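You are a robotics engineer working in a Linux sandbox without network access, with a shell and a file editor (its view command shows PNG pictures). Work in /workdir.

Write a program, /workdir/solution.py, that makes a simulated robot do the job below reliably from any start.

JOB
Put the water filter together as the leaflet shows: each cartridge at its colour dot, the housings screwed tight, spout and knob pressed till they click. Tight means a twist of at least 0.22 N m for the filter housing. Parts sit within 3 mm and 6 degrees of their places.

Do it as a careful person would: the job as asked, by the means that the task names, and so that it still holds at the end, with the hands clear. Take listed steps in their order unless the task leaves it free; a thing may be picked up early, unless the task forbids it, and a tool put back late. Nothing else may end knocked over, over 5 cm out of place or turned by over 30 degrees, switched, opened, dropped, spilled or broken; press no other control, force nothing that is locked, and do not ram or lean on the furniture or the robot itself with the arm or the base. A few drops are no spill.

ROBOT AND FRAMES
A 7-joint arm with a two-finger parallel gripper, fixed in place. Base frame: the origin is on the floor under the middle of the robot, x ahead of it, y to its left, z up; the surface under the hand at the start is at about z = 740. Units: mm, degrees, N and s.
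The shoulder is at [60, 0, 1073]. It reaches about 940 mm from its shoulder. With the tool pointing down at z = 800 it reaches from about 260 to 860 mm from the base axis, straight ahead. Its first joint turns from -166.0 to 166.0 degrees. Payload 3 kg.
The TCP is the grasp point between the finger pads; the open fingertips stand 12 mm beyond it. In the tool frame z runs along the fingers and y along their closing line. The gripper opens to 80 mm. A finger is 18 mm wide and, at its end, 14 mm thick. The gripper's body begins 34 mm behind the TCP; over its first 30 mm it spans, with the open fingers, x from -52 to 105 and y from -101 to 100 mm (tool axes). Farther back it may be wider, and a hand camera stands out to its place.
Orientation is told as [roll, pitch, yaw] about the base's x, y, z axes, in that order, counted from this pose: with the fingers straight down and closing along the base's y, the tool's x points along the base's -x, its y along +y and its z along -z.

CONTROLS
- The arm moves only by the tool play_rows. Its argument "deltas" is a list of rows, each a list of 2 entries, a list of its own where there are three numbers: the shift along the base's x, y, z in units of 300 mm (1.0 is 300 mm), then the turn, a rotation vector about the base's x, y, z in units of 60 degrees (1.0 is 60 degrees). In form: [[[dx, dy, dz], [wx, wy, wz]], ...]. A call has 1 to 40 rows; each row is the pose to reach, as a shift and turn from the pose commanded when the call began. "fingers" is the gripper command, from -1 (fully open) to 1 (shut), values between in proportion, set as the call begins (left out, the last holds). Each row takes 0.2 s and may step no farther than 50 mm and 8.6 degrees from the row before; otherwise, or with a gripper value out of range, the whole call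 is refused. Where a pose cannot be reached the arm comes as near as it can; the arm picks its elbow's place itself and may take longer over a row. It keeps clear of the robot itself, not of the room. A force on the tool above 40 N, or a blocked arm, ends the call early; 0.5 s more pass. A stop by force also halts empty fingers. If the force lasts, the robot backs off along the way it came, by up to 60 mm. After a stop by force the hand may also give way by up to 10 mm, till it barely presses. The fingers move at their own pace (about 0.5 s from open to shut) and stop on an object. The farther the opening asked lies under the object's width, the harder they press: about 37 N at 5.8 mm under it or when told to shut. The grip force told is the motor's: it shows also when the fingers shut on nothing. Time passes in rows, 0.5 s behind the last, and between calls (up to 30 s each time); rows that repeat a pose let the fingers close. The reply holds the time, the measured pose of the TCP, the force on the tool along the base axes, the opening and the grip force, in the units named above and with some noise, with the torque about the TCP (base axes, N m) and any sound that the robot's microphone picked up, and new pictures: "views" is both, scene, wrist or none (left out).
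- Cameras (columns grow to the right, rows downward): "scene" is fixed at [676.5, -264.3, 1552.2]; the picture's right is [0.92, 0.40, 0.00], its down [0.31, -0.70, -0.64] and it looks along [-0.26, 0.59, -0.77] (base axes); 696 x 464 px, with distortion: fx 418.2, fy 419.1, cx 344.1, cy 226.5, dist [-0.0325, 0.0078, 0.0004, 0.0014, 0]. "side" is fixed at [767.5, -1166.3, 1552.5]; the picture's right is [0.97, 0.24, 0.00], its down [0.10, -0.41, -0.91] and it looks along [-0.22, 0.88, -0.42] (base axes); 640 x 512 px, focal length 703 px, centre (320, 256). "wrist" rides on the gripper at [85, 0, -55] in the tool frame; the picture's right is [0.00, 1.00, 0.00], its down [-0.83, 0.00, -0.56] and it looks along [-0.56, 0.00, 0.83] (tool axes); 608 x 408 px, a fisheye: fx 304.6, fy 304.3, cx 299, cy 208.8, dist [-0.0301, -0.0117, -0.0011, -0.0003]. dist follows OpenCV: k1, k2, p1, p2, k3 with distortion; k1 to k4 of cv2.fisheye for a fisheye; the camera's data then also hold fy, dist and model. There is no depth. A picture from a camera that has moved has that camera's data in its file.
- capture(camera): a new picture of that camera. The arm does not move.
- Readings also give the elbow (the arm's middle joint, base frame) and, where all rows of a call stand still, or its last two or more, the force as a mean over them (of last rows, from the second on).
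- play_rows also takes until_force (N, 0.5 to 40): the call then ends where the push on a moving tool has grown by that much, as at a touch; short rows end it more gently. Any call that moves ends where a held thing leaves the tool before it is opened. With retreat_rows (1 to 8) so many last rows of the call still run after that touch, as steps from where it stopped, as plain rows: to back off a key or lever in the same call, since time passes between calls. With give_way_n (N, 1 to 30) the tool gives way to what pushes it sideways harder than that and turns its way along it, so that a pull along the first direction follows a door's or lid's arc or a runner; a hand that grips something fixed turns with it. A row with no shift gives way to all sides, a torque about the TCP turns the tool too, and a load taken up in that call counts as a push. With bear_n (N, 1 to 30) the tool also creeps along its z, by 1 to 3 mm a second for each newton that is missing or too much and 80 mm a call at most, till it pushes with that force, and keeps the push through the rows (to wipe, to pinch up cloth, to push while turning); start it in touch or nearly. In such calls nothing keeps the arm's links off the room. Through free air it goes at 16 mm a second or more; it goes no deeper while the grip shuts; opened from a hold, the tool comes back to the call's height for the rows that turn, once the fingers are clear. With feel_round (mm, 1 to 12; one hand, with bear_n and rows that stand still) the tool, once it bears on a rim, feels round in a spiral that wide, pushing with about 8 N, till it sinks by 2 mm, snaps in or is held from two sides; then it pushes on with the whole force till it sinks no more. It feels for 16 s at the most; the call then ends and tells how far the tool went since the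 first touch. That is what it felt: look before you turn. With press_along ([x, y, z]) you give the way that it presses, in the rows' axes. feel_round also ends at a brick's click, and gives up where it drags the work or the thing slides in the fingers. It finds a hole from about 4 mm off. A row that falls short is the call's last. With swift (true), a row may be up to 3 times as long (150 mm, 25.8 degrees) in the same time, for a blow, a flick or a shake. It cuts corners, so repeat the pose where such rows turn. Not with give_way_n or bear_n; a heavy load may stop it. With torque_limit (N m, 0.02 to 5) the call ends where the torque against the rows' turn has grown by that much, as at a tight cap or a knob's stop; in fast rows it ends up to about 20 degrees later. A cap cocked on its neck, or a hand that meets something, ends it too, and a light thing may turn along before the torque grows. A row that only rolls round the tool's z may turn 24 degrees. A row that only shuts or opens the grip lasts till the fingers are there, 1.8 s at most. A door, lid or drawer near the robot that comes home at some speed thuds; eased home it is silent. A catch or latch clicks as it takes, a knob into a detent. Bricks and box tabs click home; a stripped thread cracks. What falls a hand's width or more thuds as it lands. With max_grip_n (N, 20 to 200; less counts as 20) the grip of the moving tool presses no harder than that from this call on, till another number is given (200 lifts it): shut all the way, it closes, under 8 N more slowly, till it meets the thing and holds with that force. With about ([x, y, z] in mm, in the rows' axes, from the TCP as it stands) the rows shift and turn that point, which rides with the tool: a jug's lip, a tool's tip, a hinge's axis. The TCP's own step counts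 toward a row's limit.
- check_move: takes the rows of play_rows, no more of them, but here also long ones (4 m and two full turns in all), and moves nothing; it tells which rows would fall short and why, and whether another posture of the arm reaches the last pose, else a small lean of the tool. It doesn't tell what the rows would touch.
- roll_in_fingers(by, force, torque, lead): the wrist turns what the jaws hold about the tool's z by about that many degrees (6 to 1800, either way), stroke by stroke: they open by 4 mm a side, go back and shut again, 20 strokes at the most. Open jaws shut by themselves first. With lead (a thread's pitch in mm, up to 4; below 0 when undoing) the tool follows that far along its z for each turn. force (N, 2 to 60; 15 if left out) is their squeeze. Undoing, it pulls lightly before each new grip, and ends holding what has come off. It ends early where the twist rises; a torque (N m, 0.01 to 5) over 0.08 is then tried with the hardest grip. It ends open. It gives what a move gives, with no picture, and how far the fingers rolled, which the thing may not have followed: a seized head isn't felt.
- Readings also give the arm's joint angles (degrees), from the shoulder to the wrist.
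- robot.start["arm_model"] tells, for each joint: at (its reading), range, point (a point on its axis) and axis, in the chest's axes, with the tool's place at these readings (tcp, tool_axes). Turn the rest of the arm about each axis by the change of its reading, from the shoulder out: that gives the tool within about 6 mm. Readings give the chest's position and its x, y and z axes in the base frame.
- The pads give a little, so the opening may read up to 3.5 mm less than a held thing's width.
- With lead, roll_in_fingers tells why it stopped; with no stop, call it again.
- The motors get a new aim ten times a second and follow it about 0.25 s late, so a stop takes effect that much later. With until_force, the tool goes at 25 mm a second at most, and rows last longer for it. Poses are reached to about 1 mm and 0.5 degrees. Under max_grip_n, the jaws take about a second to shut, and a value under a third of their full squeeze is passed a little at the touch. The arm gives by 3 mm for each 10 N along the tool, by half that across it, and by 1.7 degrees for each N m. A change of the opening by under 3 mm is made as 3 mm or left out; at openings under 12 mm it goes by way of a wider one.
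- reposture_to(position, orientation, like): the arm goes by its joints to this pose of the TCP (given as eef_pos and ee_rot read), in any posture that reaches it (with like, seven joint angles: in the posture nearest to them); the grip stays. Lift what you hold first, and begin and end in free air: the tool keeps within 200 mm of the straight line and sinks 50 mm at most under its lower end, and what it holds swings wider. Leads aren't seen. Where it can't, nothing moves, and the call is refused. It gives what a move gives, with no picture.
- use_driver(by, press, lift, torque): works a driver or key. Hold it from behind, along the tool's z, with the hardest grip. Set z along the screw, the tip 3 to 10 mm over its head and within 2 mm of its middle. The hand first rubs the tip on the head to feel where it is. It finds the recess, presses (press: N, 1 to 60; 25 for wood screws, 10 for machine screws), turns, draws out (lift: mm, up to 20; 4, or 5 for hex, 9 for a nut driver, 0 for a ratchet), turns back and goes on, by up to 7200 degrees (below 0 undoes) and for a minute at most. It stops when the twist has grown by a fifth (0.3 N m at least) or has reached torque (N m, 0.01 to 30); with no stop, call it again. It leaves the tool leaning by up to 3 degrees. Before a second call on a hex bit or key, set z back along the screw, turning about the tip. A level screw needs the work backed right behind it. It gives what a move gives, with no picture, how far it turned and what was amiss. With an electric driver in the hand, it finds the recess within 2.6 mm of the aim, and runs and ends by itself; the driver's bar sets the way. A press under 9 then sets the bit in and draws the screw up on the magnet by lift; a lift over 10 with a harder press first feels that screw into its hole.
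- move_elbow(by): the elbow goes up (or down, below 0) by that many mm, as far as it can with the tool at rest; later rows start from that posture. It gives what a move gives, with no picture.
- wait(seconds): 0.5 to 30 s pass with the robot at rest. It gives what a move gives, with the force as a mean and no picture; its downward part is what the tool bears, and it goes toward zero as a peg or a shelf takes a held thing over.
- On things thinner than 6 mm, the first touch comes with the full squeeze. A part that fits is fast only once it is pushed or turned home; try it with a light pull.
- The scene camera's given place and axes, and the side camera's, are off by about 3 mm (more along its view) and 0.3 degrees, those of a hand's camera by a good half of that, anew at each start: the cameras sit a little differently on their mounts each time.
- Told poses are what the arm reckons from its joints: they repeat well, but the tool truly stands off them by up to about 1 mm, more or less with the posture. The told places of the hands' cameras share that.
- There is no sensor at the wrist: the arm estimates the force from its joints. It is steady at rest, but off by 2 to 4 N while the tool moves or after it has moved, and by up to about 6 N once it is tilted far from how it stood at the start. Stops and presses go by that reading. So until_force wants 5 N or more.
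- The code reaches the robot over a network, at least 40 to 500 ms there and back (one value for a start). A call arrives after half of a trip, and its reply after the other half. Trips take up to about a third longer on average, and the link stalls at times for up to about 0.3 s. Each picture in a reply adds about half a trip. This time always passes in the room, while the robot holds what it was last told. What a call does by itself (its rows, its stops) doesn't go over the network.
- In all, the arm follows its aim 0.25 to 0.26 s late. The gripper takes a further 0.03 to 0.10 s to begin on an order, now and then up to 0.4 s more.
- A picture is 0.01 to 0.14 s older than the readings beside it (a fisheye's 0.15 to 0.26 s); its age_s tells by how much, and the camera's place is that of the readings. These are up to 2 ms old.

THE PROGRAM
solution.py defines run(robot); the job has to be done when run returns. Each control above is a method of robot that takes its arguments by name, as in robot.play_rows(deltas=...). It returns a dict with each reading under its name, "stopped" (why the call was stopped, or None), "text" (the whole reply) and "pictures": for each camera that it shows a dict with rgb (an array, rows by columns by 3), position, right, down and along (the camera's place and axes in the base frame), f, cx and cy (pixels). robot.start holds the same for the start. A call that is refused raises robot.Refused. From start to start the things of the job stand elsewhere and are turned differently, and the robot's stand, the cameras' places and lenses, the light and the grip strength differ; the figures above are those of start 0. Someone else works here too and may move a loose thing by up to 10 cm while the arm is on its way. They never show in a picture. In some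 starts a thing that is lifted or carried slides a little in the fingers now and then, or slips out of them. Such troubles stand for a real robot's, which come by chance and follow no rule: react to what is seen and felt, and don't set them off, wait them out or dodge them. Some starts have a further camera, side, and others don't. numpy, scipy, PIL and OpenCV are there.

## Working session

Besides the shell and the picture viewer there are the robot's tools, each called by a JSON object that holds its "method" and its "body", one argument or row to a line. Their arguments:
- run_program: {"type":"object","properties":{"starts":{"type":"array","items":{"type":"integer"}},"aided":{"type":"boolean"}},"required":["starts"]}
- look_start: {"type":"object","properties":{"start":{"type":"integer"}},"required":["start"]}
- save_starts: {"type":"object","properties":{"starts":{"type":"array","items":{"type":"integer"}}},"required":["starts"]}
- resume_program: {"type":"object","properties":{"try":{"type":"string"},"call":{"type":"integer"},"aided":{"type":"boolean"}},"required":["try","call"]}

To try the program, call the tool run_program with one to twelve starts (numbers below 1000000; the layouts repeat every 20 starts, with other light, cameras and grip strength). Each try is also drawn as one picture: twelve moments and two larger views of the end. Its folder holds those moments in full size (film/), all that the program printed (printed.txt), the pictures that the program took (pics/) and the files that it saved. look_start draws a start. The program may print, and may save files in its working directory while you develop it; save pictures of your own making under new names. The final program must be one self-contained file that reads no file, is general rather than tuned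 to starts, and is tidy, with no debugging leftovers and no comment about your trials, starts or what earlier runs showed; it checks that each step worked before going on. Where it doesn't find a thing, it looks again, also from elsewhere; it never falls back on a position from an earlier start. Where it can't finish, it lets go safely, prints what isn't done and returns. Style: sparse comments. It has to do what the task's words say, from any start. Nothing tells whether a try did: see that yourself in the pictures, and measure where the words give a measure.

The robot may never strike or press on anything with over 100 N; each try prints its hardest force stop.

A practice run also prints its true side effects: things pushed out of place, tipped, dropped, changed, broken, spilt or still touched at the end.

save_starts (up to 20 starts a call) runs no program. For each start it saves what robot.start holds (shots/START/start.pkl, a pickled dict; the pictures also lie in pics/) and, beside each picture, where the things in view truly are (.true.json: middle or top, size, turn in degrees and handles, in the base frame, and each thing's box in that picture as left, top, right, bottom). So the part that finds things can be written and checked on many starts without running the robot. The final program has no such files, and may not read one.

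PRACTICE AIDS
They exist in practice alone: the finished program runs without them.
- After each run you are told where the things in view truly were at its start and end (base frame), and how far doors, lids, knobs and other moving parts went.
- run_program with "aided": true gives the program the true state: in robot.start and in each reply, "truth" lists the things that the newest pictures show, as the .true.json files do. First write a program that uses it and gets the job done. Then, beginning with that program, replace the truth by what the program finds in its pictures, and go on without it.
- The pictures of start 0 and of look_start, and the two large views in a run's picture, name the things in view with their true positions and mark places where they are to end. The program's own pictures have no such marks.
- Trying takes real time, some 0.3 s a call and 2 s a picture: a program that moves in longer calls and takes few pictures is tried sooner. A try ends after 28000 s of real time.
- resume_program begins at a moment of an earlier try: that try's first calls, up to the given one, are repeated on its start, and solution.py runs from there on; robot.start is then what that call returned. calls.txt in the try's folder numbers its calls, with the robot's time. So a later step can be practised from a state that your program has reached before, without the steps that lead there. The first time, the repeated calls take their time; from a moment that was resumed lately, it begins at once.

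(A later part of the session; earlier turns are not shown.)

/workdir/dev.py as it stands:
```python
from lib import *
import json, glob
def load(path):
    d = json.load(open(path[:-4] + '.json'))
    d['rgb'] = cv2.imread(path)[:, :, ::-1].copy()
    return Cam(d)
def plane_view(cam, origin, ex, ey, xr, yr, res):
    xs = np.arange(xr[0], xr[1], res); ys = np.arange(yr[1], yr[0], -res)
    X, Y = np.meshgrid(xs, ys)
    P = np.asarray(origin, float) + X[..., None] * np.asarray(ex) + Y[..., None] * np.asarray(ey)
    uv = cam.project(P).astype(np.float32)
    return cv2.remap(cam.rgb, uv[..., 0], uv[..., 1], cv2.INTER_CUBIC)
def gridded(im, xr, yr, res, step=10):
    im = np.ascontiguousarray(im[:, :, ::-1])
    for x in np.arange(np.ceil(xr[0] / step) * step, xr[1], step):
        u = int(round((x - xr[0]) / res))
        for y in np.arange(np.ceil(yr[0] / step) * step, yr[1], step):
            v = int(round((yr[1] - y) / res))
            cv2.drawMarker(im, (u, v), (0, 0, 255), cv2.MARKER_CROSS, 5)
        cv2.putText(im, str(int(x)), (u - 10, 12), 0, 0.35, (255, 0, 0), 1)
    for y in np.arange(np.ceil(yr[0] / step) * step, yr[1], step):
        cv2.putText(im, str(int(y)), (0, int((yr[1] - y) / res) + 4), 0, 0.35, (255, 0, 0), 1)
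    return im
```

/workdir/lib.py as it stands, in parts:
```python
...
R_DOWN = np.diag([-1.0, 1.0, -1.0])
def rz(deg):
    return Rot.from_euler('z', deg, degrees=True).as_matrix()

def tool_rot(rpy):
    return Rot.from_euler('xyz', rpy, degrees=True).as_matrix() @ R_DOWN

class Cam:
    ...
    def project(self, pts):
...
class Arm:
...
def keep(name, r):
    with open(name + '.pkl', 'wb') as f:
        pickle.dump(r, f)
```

View /workdir/tmp/a.jpg

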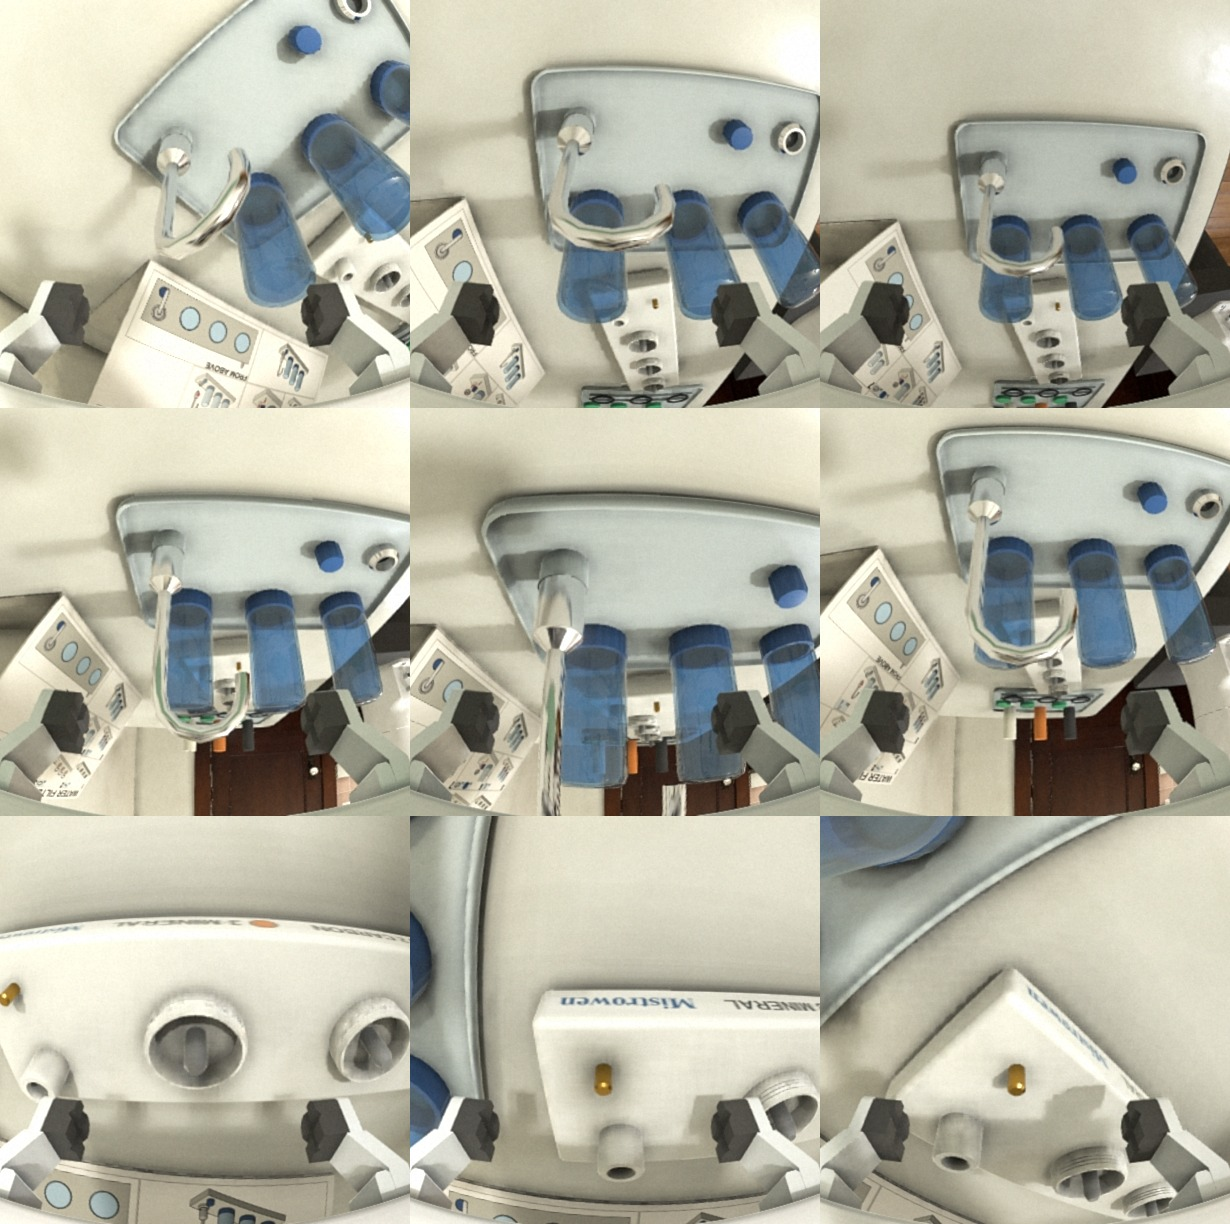

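```bash
cd /workdir; cat > tmp/ba.py <<'E'
import sys; sys.path.insert(0,'/workdir')
from dev import *
from scipy.optimize import least_squares
from scipy.ndimage import gaussian_filter1d
def circle(c,r,n=48):
    a=np.arange(n)*2*np.pi/n
    o=np.c_[np.cos(a),np.sin(a),0*a]
    return np.asarray(c)+r*o,o,np.c_[-np.sin(a),np.cos(a),0*a]
def measure(cam,img,P,O,T,w,sign):
    p=cam.project(P);t=cam.project(P+.1*T)-p;t/=np.linalg.norm(t,axis=1,keepdims=True)
    n=np.c_[t[:,1],-t[:,0]];n*=np.sign(np.sum(n*(cam.project(P+.1*O)-p),1))[:,None]
    s=np.arange(-w-2,w+2.01,.25)
    v=0
    for k in (-1,0,1):
        q=(p[:,None]+n[:,None]*s[None,:,None]+k*t[:,None]).astype(np.float32)
        v=v+cv2.remap(img,q[...,0],q[...,1],cv2.INTER_CUBIC)
    g=sign*gaussian_filter1d(v/3,2.5,axis=1,order=1)[:,7:-7]*4;s=s[7:-7]
    i=np.clip(g.argmax(1),1,len(s)-2);r=np.arange(len(i))
    a,b,c=g[r,i-1],g[r,i],g[r,i+1]
    ok=(b>=a)&(b>=c)&(b>4)&(p[:,0]>40)&(p[:,0]<560)&(p[:,1]>5)&(p[:,1]<275)
    d=s[i]+.25*.5*(a-c)/np.minimum(a-2*b+c,-1e-6)
    return p+n*d[:,None],n,ok,b
def run(name,B0,yaw0,show=False):
    shots=[r for t,r in pickle.load(open(f'runs/{name}/shots.pkl','rb')) if t=='base']
    def camof(r,he):
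        c=Cam(r['pictures']['wrist']);R=tool_rot(r['ee_rot'])
        c.pos=c.pos+R@he[:3];c.R=c.R@(R@Rot.from_rotvec(he[3:],degrees=True).as_matrix()@R.T).T
        return c
    def model(x):
        Rb=rz(x[2]);o=np.array([x[0],x[1],0])
        g=x[9:]
        cs=[circle(o+Rb@[-35+k*g[0],0,g[1]],g[2]) for k in(-1,0,1)]+[circle(o+Rb@[g[3],g[4],g[5]],g[6],20)]
        return [np.vstack(z) for z in zip(*cs)]
    B=np.array([*B0,0])+rz(yaw0)@[0,-8,0]
    x=np.array([B[0],B[1],yaw0,0,0,0,0,0,0,90,782,20.5,135,20,790,6.])
    grey=[r['pictures']['wrist']['rgb'].astype(np.float32).mean(2) for r in shots]
    for w in (7,4,2.5,1.5,1.5):
        M=[measure(camof(r,x[3:9]),g,*model(x),w,1) for r,g in zip(shots,grey)]
        def res(x,split=False):
            P=model(x)[0]
            o=[np.sum((camof(r,x[3:9]).project(P)-m[0])*m[1],1)[m[2]] for r,m in zip(shots,M)]
            return o if split else np.r_[np.concatenate(o),x[5]*30]
        x=least_squares(res,x,loss='cauchy',f_scale=w/4).x
    print(name,'pose',x[:3].round(2),'he',x[3:9].round(2),'geo',x[9:].round(2))
    print([round(float(np.median(abs(r))),2) for r in res(x,True)])
    for r,g in zip(shots,grey):
        y=x.copy()
        for w in (2.5,1.5):
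            m=measure(camof(r,x[3:9]),g,*model(y),w,1)
            def f(d):
                z=x.copy();z[:3]+=d[:3];z[10]+=d[3];z[14]+=d[3]
                return np.sum((camof(r,x[3:9]).project(model(z)[0])-m[0])*m[1],1)[m[2]]
            s=least_squares(f,np.zeros(4),loss='cauchy',f_scale=.4);d=s.x
            y=x.copy();y[:3]+=d[:3];y[10]+=d[3];y[14]+=d[3]
        print(np.round(r['eef_pos']),r['ee_rot'][2],d.round(2),np.median(abs(s.fun)).round(2),m[2].sum())
    return x,[camof(r,x[3:9]) for r in shots]
if __name__=='__main__':
    out={}
    out[17]=run('004_start17',(423,-31),-78)
    out[6]=run('004_start6',(457,-83),-89)
    pickle.dump(out,open('tmp/ba.pkl','wb'))
E
python3 tmp/ba.py
```

```text
004_start17 pose [414.95 -32.28 -78.22] he [-1.47  1.83  0.   -0.05 -0.02 -0.07] geo [ 90.04 783.84  19.9  135.1   19.97 792.03   6.4 ]
[0.23, 0.23, 0.19, 0.22, 0.29, 0.24, 0.17, 0.32, 0.22, 0.29, 0.38, 0.29, 0.28, nan, nan, 0.26]
[417. -42. 880.] -77.9 [ 0.08 -0.34  0.07 -0.58] 0.17 94
[417. -42. 880.] -32.9 [-0.18 -0.1  -0.18 -0.07] 0.14 132
[417. -42. 880.] 11.9 [-0.05  0.01 -0.04  0.19] 0.13 164
[417. -42. 880.] 56.9 [ 0.2   0.13 -0.03 -0.07] 0.15 126
[417. -42. 880.] 102.1 [-0.06  0.28 -0.13 -0.22] 0.16 93
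[418. -42. 880.] 147.0 [ 0.08 -0.05 -0.1  -0.02] 0.19 120
[418. -42. 880.] -167.8 [ 0.03 -0.11 -0.   -0.05] 0.12 162
[417. -42. 950.] 101.7 [ 0.21  0.33 -0.03 -0.33] 0.22 128
[417. -42. 950.] 11.9 [-0.09  0.14  0.13  0.03] 0.18 164
[389.  90. 830.] 12.0 [-0.29  0.16 -0.1   0.08] 0.22 95
[408.   1. 830.] 12.0 [-0.15 -0.28  0.06 -0.01] 0.26 145
[427. -86. 830.] 11.9 [-0.15 -0.12  0.09  0.29] 0.23 115
[ 443. -165.  830.] 12.0 [-0.48 -0.12  0.1   0.3 ] 0.15 67
[ 419. -178.  805.] 12.0 [0. 0. 0. 0.] nan 0
[ 419. -178.  805.] 57.0 [0. 0. 0. 0.] nan 0
[ 419. -177.  950.] 11.8 [-0.05 -0.12  0.18 -0.24] 0.15 164
004_start6 pose [448.2  -82.29 -88.47] he [-0.6  -0.26  0.   -0.08 -0.3  -0.1 ] geo [ 89.82 783.54  19.89 134.74  20.   791.5    6.46]
[0.33, 0.33, 0.14, 0.16, 0.17, 0.27, 0.18, 0.2, 0.23, 0.25, 0.26, 0.21, 0.3, nan, nan, 0.22]
[449. -94. 880.] -88.9 [-0.42 -0.23  0.05 -0.23] 0.15 94
[449. -94. 880.] -43.8 [ 0.04 -0.31 -0.06  0.21] 0.14 132
[449. -94. 880.] 1.1 [-0.04  0.06 -0.02  0.02] 0.14 163
[449. -93. 880.] 45.9 [ 0.05 -0.14  0.01 -0.02] 0.15 128
[449. -93. 880.] 91.2 [-0.   -0.02 -0.07  0.07] 0.15 96
[449. -93. 880.] 136.0 [ 0.08 -0.02 -0.12 -0.27] 0.17 118
[449. -93. 880.] -179.0 [-0.09  0.05 -0.06 -0.24] 0.16 161
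[449. -93. 951.] 91.0 [-0.1   0.2   0.01 -0.43] 0.19 133
[449. -93. 951.] 1.0 [ 0.06 -0.06  0.13  0.03] 0.17 163
[446.  42. 830.] 1.0 [-0.18  0.11  0.02  0.13] 0.18 105
[448. -48. 830.] 1.0 [0.03 0.21 0.04 0.12] 0.22 152
[ 450. -138.  830.] 1.0 [-0.05  0.18  0.05 -0.02] 0.21 115
[ 451. -218.  830.] 1.0 [-0.43 -0.21 -0.06  0.45] 0.14 69
[ 425. -227.  806.] 1.0 [0. 0. 0. 0.] nan 0
[ 426. -226.  805.] 46.2 [0. 0. 0. 0.] nan 0
[ 425. -226.  951.] 1.0 [-0.04 -0.47  0.14  0.38] 0.17 164
numpy/_core/fromnumeric.py:3860: RuntimeWarning: Mean of empty slice.
  return _methods._mean(a, axis=axis, dtype=dtype,
numpy/_core/_methods.py:144: RuntimeWarning: invalid value encountered in scalar divide
  ret = ret.dtype.type(ret / rcount)
```

```bash
cd /workdir; cat >> lib.py <<'E'

def brief(tag, r):
    extra = [l for l in r['text'].split('\n') if l.split(':')[0] not in ('time', 'eef_pos', 'ee_rot', 'ft_force', 'mean force', 'moment', 'finger_gap', 'grasp_force', 'joint angles', 'elbow', 'chest position', 'chest axes', "joints allow a turn about the tool's z of")]
    print(tag, r['eef_pos'], r['ee_rot'], 'F', r.get('mean force', r['ft_force']), 'M', r['moment'], 'gap', r['finger_gap'], r['grasp_force'], *extra)
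E
cat > e3.py <<'E'
def run(robot):
    arm = Arm(robot)
    things = robot.start['truth']
    seals = [t for t in things if t['name'] == 'housing seal']
    shots = []
    def go(tag, p, az=None, gap=None, **kw):
        if gap is not None: kw['fingers'] = 1 - gap / 40
        r = arm.go(p, None if az is None else rz(az) @ R_DOWN, hold=kw.pop('hold', 2), **kw)
        brief(tag, r); shots.append((tag, r)); return r
    S = np.array(seals[0]['centre']); az = seals[0]['yaw'] + 90
    go('above', S + [0, 0, 150], az)
    go('near', S + [0, 0, 40], az, 66, views='wrist')
    go('down', S + [0, 0, 7], az, views='wrist', step=10)
    for g in (57, 54, 51, 46):
        go(f'g{g}', arm.p, az, g, views='wrist', hold=4)
        go('up', arm.p + [0, 0, 10], step=5, views='wrist')
        print([t for t in arm.last['truth'] if t['name'] == 'housing seal'][0])
        go('dn', arm.p - [0, 0, 10], step=5)
    go('open', arm.p, az, 66, views='wrist')
    go('above', S + [0, 0, 150], az)
    keep('shots', shots)
E
cat lib.py e3.py > solution.py
```

```text
(no output)
```

{"method": "run_program", "body": {
  "starts": [17],
  "aided": true
}}

```text
start 17: the program ran to its end; ended at 28 s after 17 calls; force stops 0; side effects: none; picture: runs/005_start17/film.png
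truly, at the start (base frame, mm): water filter base middle [423.0, -31.0, 767.0], turned -78.0 degrees; housing seal middle [306.0, 264.0, 754.0], turned -6.0 degrees; sediment cartridge middle [501.0, 370.0, 794.0], turned -6.0 degrees; cartridge cap middle [358.0, 325.0, 750.0], turned -6.0 degrees; housing seal middle [397.0, 255.0, 754.0], turned -6.0 degrees; carbon cartridge middle [318.0, 388.0, 794.0], turned -6.0 degrees; cartridge cap middle [450.0, 316.0, 750.0], turned -6.0 degrees; housing seal middle [489.0, 245.0, 754.0], turned -6.0 degrees; mineral cartridge middle [410.0, 379.0, 794.0], turned -6.0 degrees; cartridge cap middle [518.0, 309.0, 750.0], turned -6.0 degrees; spout trim ring middle [290.0, -385.0, 750.0], turned 0.0 degrees; filter housing middle [303.0, -292.0, 805.0], turned 0.0 degrees; filter housing middle [395.0, -292.0, 805.0], turned 0.0 degrees; filter housing middle [487.0, -292.0, 805.0], turned 0.0 degrees; swivel spout middle [476.0, -390.0, 828.0], turned -90.0 degrees; valve knob middle [355.0, -385.0, 753.0], turned 0.0 degrees
truly, at the end (base frame, mm): water filter base middle [423.0, -31.0, 767.0], turned -78.0 degrees; housing seal middle [307.0, 264.0, 754.0], turned -5.0 degrees; sediment cartridge middle [502.0, 370.0, 794.0], turned -6.0 degrees; cartridge cap middle [359.0, 325.0, 750.0], turned -6.0 degrees; housing seal middle [398.0, 255.0, 754.0], turned -6.0 degrees; carbon cartridge middle [319.0, 389.0, 794.0], turned -6.0 degrees; cartridge cap middle [450.0, 316.0, 750.0], turned -6.0 degrees; housing seal middle [489.0, 246.0, 754.0], turned -6.0 degrees; mineral cartridge middle [410.0, 380.0, 794.0], turned -6.0 degrees; cartridge cap middle [519.0, 309.0, 750.0], turned -6.0 degrees; spout trim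 ring middle [290.0, -385.0, 750.0], turned 0.0 degrees; filter housing middle [303.0, -292.0, 805.0], turned 0.0 degrees; filter housing middle [395.0, -292.0, 805.0], turned 0.0 degrees; filter housing middle [487.0, -292.0, 805.0], turned 0.0 degrees; swivel spout middle [476.0, -390.0, 828.0], turned -90.0 degrees; valve knob middle [355.0, -385.0, 753.0], turned 0.0 degrees
above [305.2, 264.5, 904.2] [-0.2, 0.0, 84.0] F [-1.15, 0.73, -0.3] M [0.1, -0.08, -0.08] gap 80.0 0.1
near [305.9, 263.8, 793.8] [-0.2, 0.0, 84.0] F [-0.47, 0.01, -0.34] M [0.16, -0.12, -0.04] gap 65.9 0.1
down [306.1, 263.8, 760.8] [-0.2, 0.0, 83.9] F [-1.0, -0.63, 1.19] M [0.23, 0.04, 0.06] gap 65.9 0.1
g57 [306.1, 263.8, 760.8] [-0.2, 0.0, 83.9] F [-0.89, -0.43, 1.35] M [0.2, 0.03, 0.06] gap 56.9 0.0
up [305.9, 263.9, 770.6] [-0.2, 0.0, 83.9] F [0.16, -0.24, -0.74] M [0.16, 0.04, -0.11] gap 56.9 0.1
{'name': 'housing seal', 'centre': [306.0, 264.0, 754.0], 'size': [56.0, 56.0, 4.0], 'yaw': -6.0, 'tilt': 0, 'foot_top_z': [752.0, 756.0]}
dn [306.4, 263.7, 760.9] [-0.2, 0.0, 83.9] F [-1.1, -0.47, 0.41] M [0.11, 0.01, 0.04] gap 56.9 0.1
g54 [306.3, 263.7, 761.0] [-0.2, 0.0, 83.9] F [-1.13, -0.43, 0.53] M [0.1, 0.04, 0.04] gap 54.4 1.5
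up [306.0, 263.8, 771.6] [-0.2, 0.0, 83.9] F [-0.76, 0.49, -1.65] M [-0.06, -0.01, -0.05] gap 54.2 0.3
{'name': 'housing seal', 'centre': [306.0, 264.0, 759.0], 'size': [56.0, 56.0, 4.0], 'yaw': -6.0, 'tilt': 0, 'foot_top_z': [757.0, 761.0]}
dn [306.0, 263.7, 768.4] [-0.2, -0.1, 84.0] F [-3.03, -3.58, 21.07] M [-0.09, 0.29, -0.09] gap 54.2 0.2
g51 [306.0, 263.8, 768.4] [-0.1, -0.3, 84.0] F [-3.16, -3.34, 21.0] M [-0.08, 0.24, -0.07] gap 53.5 7.7
up [305.5, 264.0, 770.5] [-0.2, -0.1, 84.0] F [0.45, 0.12, -1.19] M [0.11, 0.09, -0.11] gap 51.0 0.1
{'name': 'housing seal', 'centre': [306.0, 264.0, 754.0], 'size': [56.0, 56.0, 4.0], 'yaw': -5.0, 'tilt': 0, 'foot_top_z': [752.0, 756.0]}
dn [305.8, 264.0, 768.5] [-0.2, -0.3, 84.0] F [-3.28, -4.5, 21.29] M [-0.08, 0.18, -0.03] gap 51.0 0.0
g46 [305.6, 264.1, 768.5] [-0.2, -0.1, 84.1] F [-5.41, -2.73, 23.66] M [-0.14, 0.22, 0.07] gap 46.8 2.6
up [305.7, 263.9, 770.7] [0.0, 0.0, 84.1] F [-0.67, 0.78, -0.18] M [-0.04, -0.01, 0.05] gap 46.0 0.0
{'name': 'housing seal', 'centre': [307.0, 264.0, 754.0], 'size': [56.0, 56.0, 4.0], 'yaw': -5.0, 'tilt': 0, 'foot_top_z': [752.0, 756.0]}
dn [306.0, 264.1, 768.5] [-0.2, -0.1, 84.1] F [-4.33, -3.89, 22.61] M [-0.09, 0.05, -0.07] gap 46.2 0.2
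open [305.8, 264.0, 768.5] [-0.1, 0.0, 84.1] F [-0.27, 0.96, 0.31] M [-0.15, 0.06, 0.01] gap 66.1 0.0
above [305.5, 264.5, 903.5] [-0.1, 0.0, 84.1] F [0.14, 0.82, -1.05] M [-0.17, 0.18, 0.05] gap 66.1 0.0
```

```bash
cd /workdir; cat > tmp/show.py <<'E'
import sys,pickle,cv2,numpy as np
run=sys.argv[1];cols=int(sys.argv[2]);box=[int(v) for v in sys.argv[3].split(',')];sc=float(sys.argv[4]);sel=sys.argv[5:]
s=[(t,r) for t,r in pickle.load(open(f'runs/{run}/shots.pkl','rb')) if r.get('pictures') and 'wrist' in r['pictures']]
ims=[]
for k,(t,r) in enumerate(s):
    if sel and str(k) not in sel: continue
    im=cv2.resize(r['pictures']['wrist']['rgb'][box[1]:box[3],box[0]:box[2],::-1],None,fx=sc,fy=sc,interpolation=cv2.INTER_CUBIC)
    cv2.putText(im,f'{k} {t}',(3,14),0,.5,(0,0,255),1);ims.append(im)
while len(ims)%cols: ims.append(ims[0]*0)
cv2.imwrite('tmp/a.jpg',np.vstack([np.hstack(ims[k:k+cols]) for k in range(0,len(ims),cols)]),[1,92])
E
python3 tmp/show.py 005_start17 3 150,160,450,380 1.3 0 1 2 3 4 5 6 7 8
```

```text
(no output)
```

View /workdir/tmp/a.jpg

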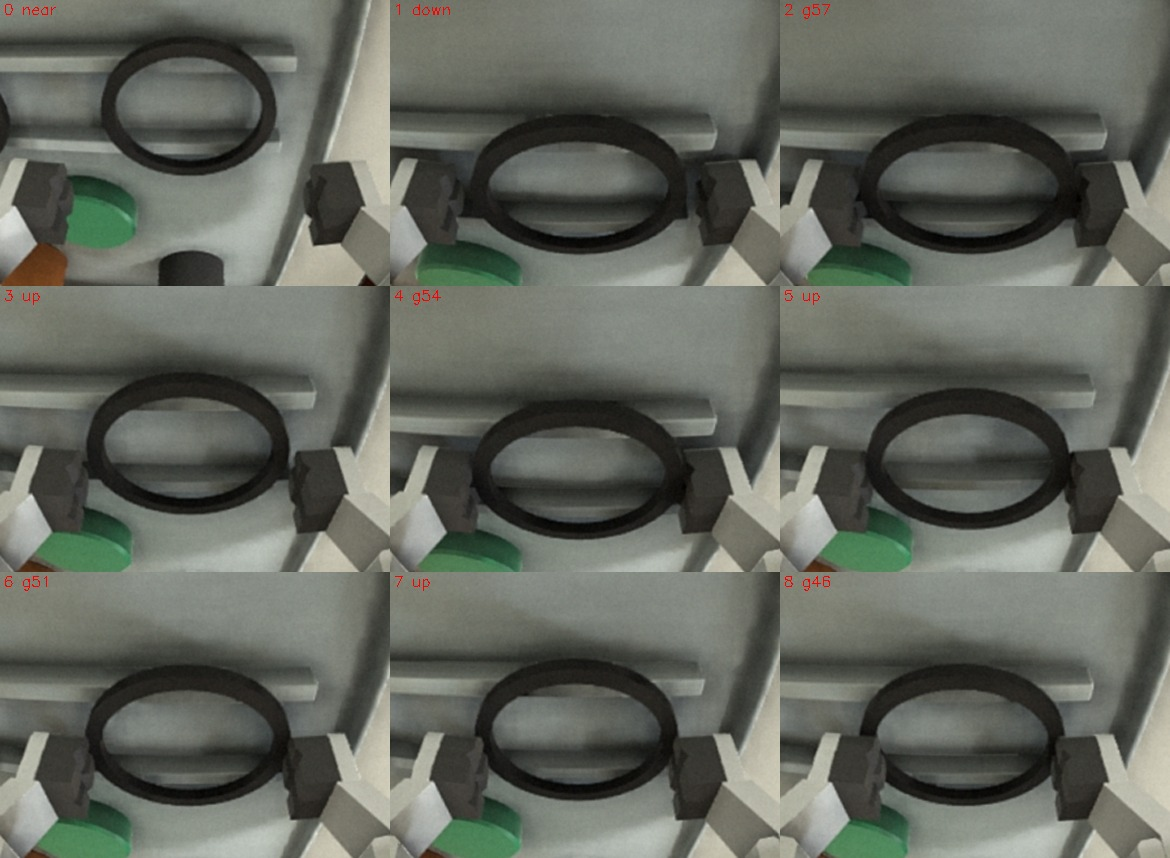

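```bash
cd /workdir; cat > e4.py <<'E'
def run(robot):
    arm = Arm(robot)
    things = robot.start['truth']
    seals = [t for t in things if t['name'] == 'housing seal']
    shots = []
    def go(tag, p, az=None, gap=None, quiet=False, **kw):
        if gap is not None: kw['fingers'] = 1 - gap / 40
        r = arm.go(p, None if az is None else rz(az) @ R_DOWN, hold=kw.pop('hold', 2), **kw)
        if not quiet: brief(tag, r)
        shots.append((tag, r)); return r
    az = seals[0]['yaw'] + 90
    for k, (dz, g) in enumerate([(7, 0), (4, 0), (7, 51)]):
        S = np.array(seals[k]['centre'])
        go('above', S + [0, 0, 60], az, 66, quiet=True)
        go('down', S + [0, 0, dz], az, step=10, quiet=True)
        go(f'g{g}', arm.p, az, g, views='wrist', hold=6, max_grip_n=20)
        go('up', arm.p + [0, 0, 40], step=10, views='wrist')
        print(robot.wait(seconds=5)['finger_gap'])
        go('up', arm.p + [0, 0, 0], step=10, views='wrist')
        print([(t['centre'], t['size'], t['tilt']) for t in arm.last['truth'] if t['name'] == 'housing seal'])
        go('dn', arm.p - [0, 0, 39], step=10)
        go('open', arm.p, az, 66, quiet=True)
        go('above', S + [0, 0, 60], az, quiet=True)
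    keep('shots', shots)
E
cat lib.py e4.py > solution.py
```

```text
(no output)
```

{"method": "run_program", "body": {
  "starts": [17],
  "aided": true
}}

```text
start 17: the program ran to its end; ended at 60 s after 27 calls; force stops 1, the hardest at 45 N; side effects: none; picture: runs/006_start17/film.png
truly, at the start (base frame, mm): water filter base middle [423.0, -31.0, 767.0], turned -78.0 degrees; housing seal middle [306.0, 264.0, 754.0], turned -6.0 degrees; sediment cartridge middle [501.0, 370.0, 794.0], turned -6.0 degrees; cartridge cap middle [358.0, 325.0, 750.0], turned -6.0 degrees; housing seal middle [397.0, 255.0, 754.0], turned -6.0 degrees; carbon cartridge middle [318.0, 388.0, 794.0], turned -6.0 degrees; cartridge cap middle [450.0, 316.0, 750.0], turned -6.0 degrees; housing seal middle [489.0, 245.0, 754.0], turned -6.0 degrees; mineral cartridge middle [410.0, 379.0, 794.0], turned -6.0 degrees; cartridge cap middle [518.0, 309.0, 750.0], turned -6.0 degrees; spout trim ring middle [290.0, -385.0, 750.0], turned 0.0 degrees; filter housing middle [303.0, -292.0, 805.0], turned 0.0 degrees; filter housing middle [395.0, -292.0, 805.0], turned 0.0 degrees; filter housing middle [487.0, -292.0, 805.0], turned 0.0 degrees; swivel spout middle [476.0, -390.0, 828.0], turned -90.0 degrees; valve knob middle [355.0, -385.0, 753.0], turned 0.0 degrees
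truly, at the end (base frame, mm): water filter base middle [423.0, -31.0, 767.0], turned -78.0 degrees; housing seal middle [306.0, 264.0, 754.0], turned -6.0 degrees; sediment cartridge middle [501.0, 370.0, 794.0], turned -6.0 degrees; cartridge cap middle [358.0, 325.0, 750.0], turned -6.0 degrees; housing seal middle [397.0, 255.0, 754.0], turned -6.0 degrees; carbon cartridge middle [318.0, 388.0, 794.0], turned -6.0 degrees; cartridge cap middle [450.0, 316.0, 750.0], turned -6.0 degrees; housing seal middle [488.0, 245.0, 754.0], turned -4.0 degrees; mineral cartridge middle [410.0, 379.0, 794.0], turned -6.0 degrees; cartridge cap middle [518.0, 309.0, 750.0], turned -6.0 degrees; spout trim ring middle [290.0, -385.0, 750.0], turned 0.0 degrees; filter housing middle [303.0, -292.0, 805.0], turned 0.0 degrees; filter housing middle [395.0, -292.0, 805.0], turned 0.0 degrees; filter housing middle [487.0, -292.0, 805.0], turned 0.0 degrees; swivel spout middle [476.0, -390.0, 828.0], turned -90.0 degrees; valve knob middle [355.0, -385.0, 753.0], turned 0.0 degrees
g0 [306.3, 263.7, 760.9] [0.1, 0.1, 83.9] F [-1.65, 0.26, -0.53] M [0.04, -0.14, 0.02] gap 25.2 18.3
up [305.9, 263.9, 801.4] [0.0, 0.0, 83.9] F [-0.14, -0.17, -1.54] M [0.14, -0.05, -0.08] gap 25.2 19.0
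25.2
up [305.9, 264.0, 801.4] [0.0, 0.0, 83.9] F [-0.34, 0.02, -1.65] M [0.15, -0.07, -0.07] gap 25.2 19.0
[([306.0, 264.0, 795.0], [56.0, 56.0, 4.0], 0), ([397.0, 255.0, 754.0], [56.0, 56.0, 4.0], 0), ([489.0, 245.0, 754.0], [56.0, 56.0, 4.0], 0)]
dn [306.2, 263.8, 762.0] [0.0, 0.0, 83.9] F [-0.38, 0.82, -0.41] M [-0.12, -0.01, 0.05] gap 25.2 18.9
g0 [397.0, 254.8, 758.5] [0.0, 0.0, 83.9] F [-0.97, 0.94, 0.89] M [-0.17, -0.01, 0.03] gap 25.2 19.0
up [397.0, 254.9, 797.9] [0.0, 0.0, 83.9] F [-0.53, 0.17, -1.45] M [0.06, 0.08, -0.04] gap 25.2 18.6
25.2
up [397.0, 254.9, 797.9] [0.0, 0.0, 83.9] F [-0.49, 0.1, -1.49] M [0.04, 0.09, -0.04] gap 25.2 18.5
[([306.0, 264.0, 754.0], [56.0, 56.0, 4.0], 0), ([397.0, 255.0, 793.0], [56.0, 56.0, 4.0], 0), ([489.0, 245.0, 754.0], [56.0, 56.0, 4.0], 0)]
dn [396.9, 255.1, 759.2] [0.0, 0.0, 83.9] F [0.96, 0.21, -0.26] M [0.1, 0.26, 0.07] gap 25.2 18.8
g51 [488.8, 245.0, 761.0] [0.0, 0.0, 83.9] F [0.14, 1.2, -0.73] M [0.01, 0.11, -0.05] gap 50.4 0.7
up [489.1, 245.0, 800.9] [0.0, 0.0, 83.9] F [-0.66, 0.45, -1.31] M [0.07, 0.02, 0.0] gap 50.0 0.0
50.0
up [489.1, 245.0, 800.8] [0.0, 0.0, 83.9] F [-0.54, 0.54, -1.32] M [0.08, 0.02, 0.0] gap 50.0 0.1
[([306.0, 264.0, 754.0], [56.0, 56.0, 4.0], 0), ([396.0, 255.0, 754.0], [56.0, 56.0, 4.0], 0), ([488.0, 245.0, 754.0], [56.0, 56.0, 4.0], 0)]
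dn [488.8, 244.4, 769.1] [0.0, 0.0, 83.9] F [-0.9, 0.7, -2.0] M [-0.06, -0.12, -0.12] gap 50.0 0.0 stops so far: 1, the hardest at 45 N stopped in row 5: the force on the tool passed its limit at 45 N (the readings are from after the stop); the commanded pose is now the measured one
```

```bash
cd /workdir; python3 tmp/show.py 006_start17 3 150,160,450,380 1.3
```

```text
(no output)
```

View /workdir/tmp/a.jpg

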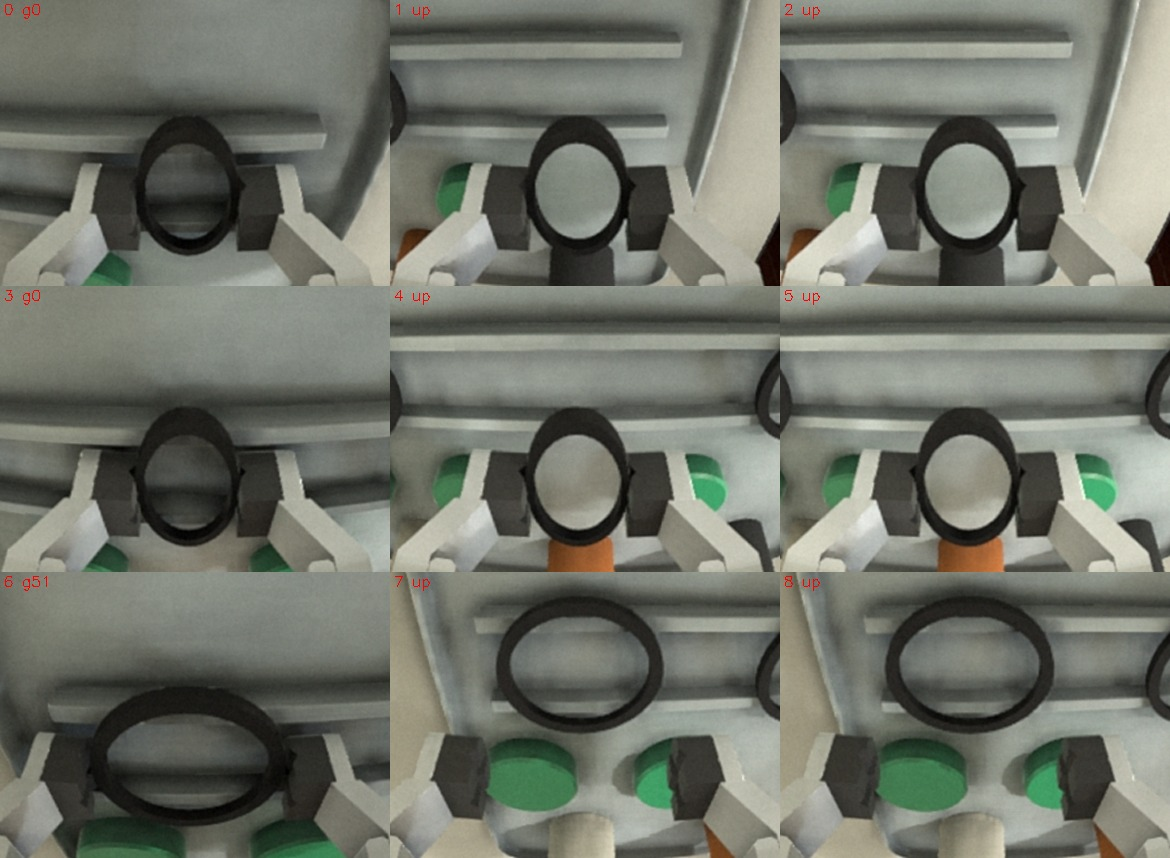

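```bash
cd /workdir; cat > e5.py <<'E'
def run(robot):
    arm = Arm(robot)
    things = robot.start['truth']
    shots = []
    def go(tag, p, az=None, gap=None, quiet=True, tilt=0, **kw):
        if gap is not None: kw['fingers'] = 1 - gap / 40
        r = arm.go(p, None if az is None else rz(az) @ Rot.from_euler('y', -tilt, degrees=True).as_matrix() @ R_DOWN, hold=kw.pop('hold', 2), **kw)
        if not quiet: brief(tag, r)
        shots.append((tag, r)); return r
    def part(n, k=0):
        t = [t for t in things if t['name'] == n][k]
        return np.array([*t['centre'][:2], t['foot_top_z'][1]]), t['yaw']
    for name, k, depth, az, gap in [('mineral cartridge', 0, 15, 90, 60), ('sediment cartridge', 0, 15, 90, 60), ('cartridge cap', 0, -1, -90, 60),
                                    ('filter housing', 0, 15, 90, 66), ('spout trim ring', 0, -1, 90, 50), ('valve knob', 0, 3, 90, 45)]:
        S, yaw = part(name, k); az += yaw
        if name == 'cartridge cap': az += 180
        go('high', [*arm.p[:2], 960])
        go('high', [*S[:2], 960], az, gap)
        go(name + ' far', S + [0, 0, 80], az, views='wrist')
        go(name + ' near', S + [0, 0, 25], az, views='wrist')
        go('down', S - [0, 0, depth], az, step=10)
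        go(name + ' grip', arm.p, az, 0, views='wrist', hold=6, max_grip_n=25, quiet=False)
        low = arm.p.copy()
        go('up', [*low[:2], 1000], step=30)
        go(name + ' held', [*(low[:2] * [1, 0.3]), 1020], views='wrist', quiet=False)
        go('up', [*low[:2], 1000])
        go('dn', low + [0, 0, 10])
        go('dn', low + [0, 0, .5], step=5)
        go('open', arm.p, az, gap)
    go('high', [*arm.p[:2], 960])
    keep('shots', shots)
E
cat lib.py e5.py > solution.py
```

```text
(no output)
```

{"method": "run_program", "body": {
  "starts": [17],
  "aided": true
}}

```text
start 17: the program ran to its end; ended at 135 s after 73 calls; force stops 3, the hardest at 48 N; side effects: none; picture: runs/007_start17/film.png
truly, at the start (base frame, mm): water filter base middle [423.0, -31.0, 767.0], turned -78.0 degrees; housing seal middle [306.0, 264.0, 754.0], turned -6.0 degrees; sediment cartridge middle [501.0, 370.0, 794.0], turned -6.0 degrees; cartridge cap middle [358.0, 325.0, 750.0], turned -6.0 degrees; housing seal middle [397.0, 255.0, 754.0], turned -6.0 degrees; carbon cartridge middle [318.0, 388.0, 794.0], turned -6.0 degrees; cartridge cap middle [450.0, 316.0, 750.0], turned -6.0 degrees; housing seal middle [489.0, 245.0, 754.0], turned -6.0 degrees; mineral cartridge middle [410.0, 379.0, 794.0], turned -6.0 degrees; cartridge cap middle [518.0, 309.0, 750.0], turned -6.0 degrees; spout trim ring middle [290.0, -385.0, 750.0], turned 0.0 degrees; filter housing middle [303.0, -292.0, 805.0], turned 0.0 degrees; filter housing middle [395.0, -292.0, 805.0], turned 0.0 degrees; filter housing middle [487.0, -292.0, 805.0], turned 0.0 degrees; swivel spout middle [476.0, -390.0, 828.0], turned -90.0 degrees; valve knob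 middle [355.0, -385.0, 753.0], turned 0.0 degrees
truly, at the end (base frame, mm): water filter base middle [423.0, -31.0, 767.0], turned -78.0 degrees; housing seal middle [306.0, 264.0, 754.0], turned -6.0 degrees; sediment cartridge middle [501.0, 370.0, 794.0], turned -6.0 degrees; cartridge cap middle [357.0, 325.0, 750.0], turned -6.0 degrees; housing seal middle [397.0, 255.0, 754.0], turned -6.0 degrees; carbon cartridge middle [318.0, 388.0, 794.0], turned -6.0 degrees; cartridge cap middle [450.0, 316.0, 750.0], turned -6.0 degrees; housing seal middle [489.0, 245.0, 754.0], turned -6.0 degrees; mineral cartridge middle [410.0, 379.0, 794.0], turned -6.0 degrees; cartridge cap middle [518.0, 309.0, 750.0], turned -6.0 degrees; spout trim ring middle [293.0, -387.0, 750.0], turned 4.0 degrees; filter housing middle [309.0, -295.0, 805.0], turned 0.0 degrees; filter housing middle [402.0, -295.0, 805.0], turned 0.0 degrees; filter housing middle [493.0, -295.0, 805.0], turned 0.0 degrees; swivel spout middle [483.0, -394.0, 828.0], turned -89.0 degrees; valve knob middle [361.0, -388.0, 753.0], turned 0.0 degrees
mineral cartridge grip [409.8, 378.8, 829.0] [-0.3, -0.1, 83.9] F [-0.68, 1.2, 0.26] M [-0.09, 0.04, 0.06] gap 37.0 23.3
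mineral cartridge held [409.6, 114.4, 1020.2] [-0.1, 0.0, 84.0] F [-0.9, 1.14, -2.0] M [-0.17, -0.03, 0.04] gap 37.0 22.9
sediment cartridge grip [501.1, 369.8, 829.4] [-0.1, -0.1, 84.0] F [-0.36, -0.02, 0.62] M [0.08, 0.08, 0.04] gap 37.0 23.3
sediment cartridge held [500.7, 111.3, 1019.6] [-0.1, 0.0, 84.0] F [-1.11, -0.32, -1.38] M [-0.06, -0.01, 0.0] gap 37.0 23.1
cartridge cap grip [358.0, 325.1, 757.1] [-0.1, -0.1, 84.0] F [-0.04, -1.15, 0.95] M [0.04, 0.02, 0.03] gap 43.0 23.0
cartridge cap held [357.9, 97.7, 1019.9] [-0.1, 0.0, 84.0] F [-0.24, 1.07, -0.57] M [-0.19, 0.05, -0.02] gap 43.0 23.1
filter housing grip [302.4, -292.0, 852.4] [0.0, 0.1, 90.0] F [-0.59, 1.18, -0.54] M [-0.13, 0.04, 0.07] gap 55.0 22.8
filter housing held [302.6, -87.6, 1019.9] [-0.1, 0.1, 90.0] F [0.5, 0.11, -1.34] M [0.11, 0.06, 0.0] gap 55.0 23.2
spout trim ring grip [289.3, -385.3, 762.6] [1.1, 0.2, 89.9] F [-4.49, 0.86, 17.56] M [0.2, 0.58, 0.02] gap 34.9 22.3
spout trim ring held [290.0, -116.1, 1019.8] [0.1, 0.0, 89.9] F [-1.28, 0.2, -1.78] M [0.06, 0.02, -0.02] gap 34.9 21.9
valve knob grip [362.5, -392.6, 861.1] [-2.0, 0.3, 89.8] F [-4.63, 0.55, 16.05] M [-0.08, -1.76, -0.03] gap 0.0 25.2 stops so far: 3, the hardest at 48 N
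valve knob held [360.5, -117.6, 1019.7] [1.1, 0.0, 89.8] F [-0.14, -0.62, -1.19] M [0.15, 0.09, -0.08] gap 0.0 25.1 stops so far: 3, the hardest at 48 N
```

```bash
cd /workdir; python3 tmp/show.py 007_start17 6 170,90,430,408 1.05 1 2 3 5 6 7 9 10 11 13 14 15 17 18 19 21 22 23
```

```text
(no output)
```

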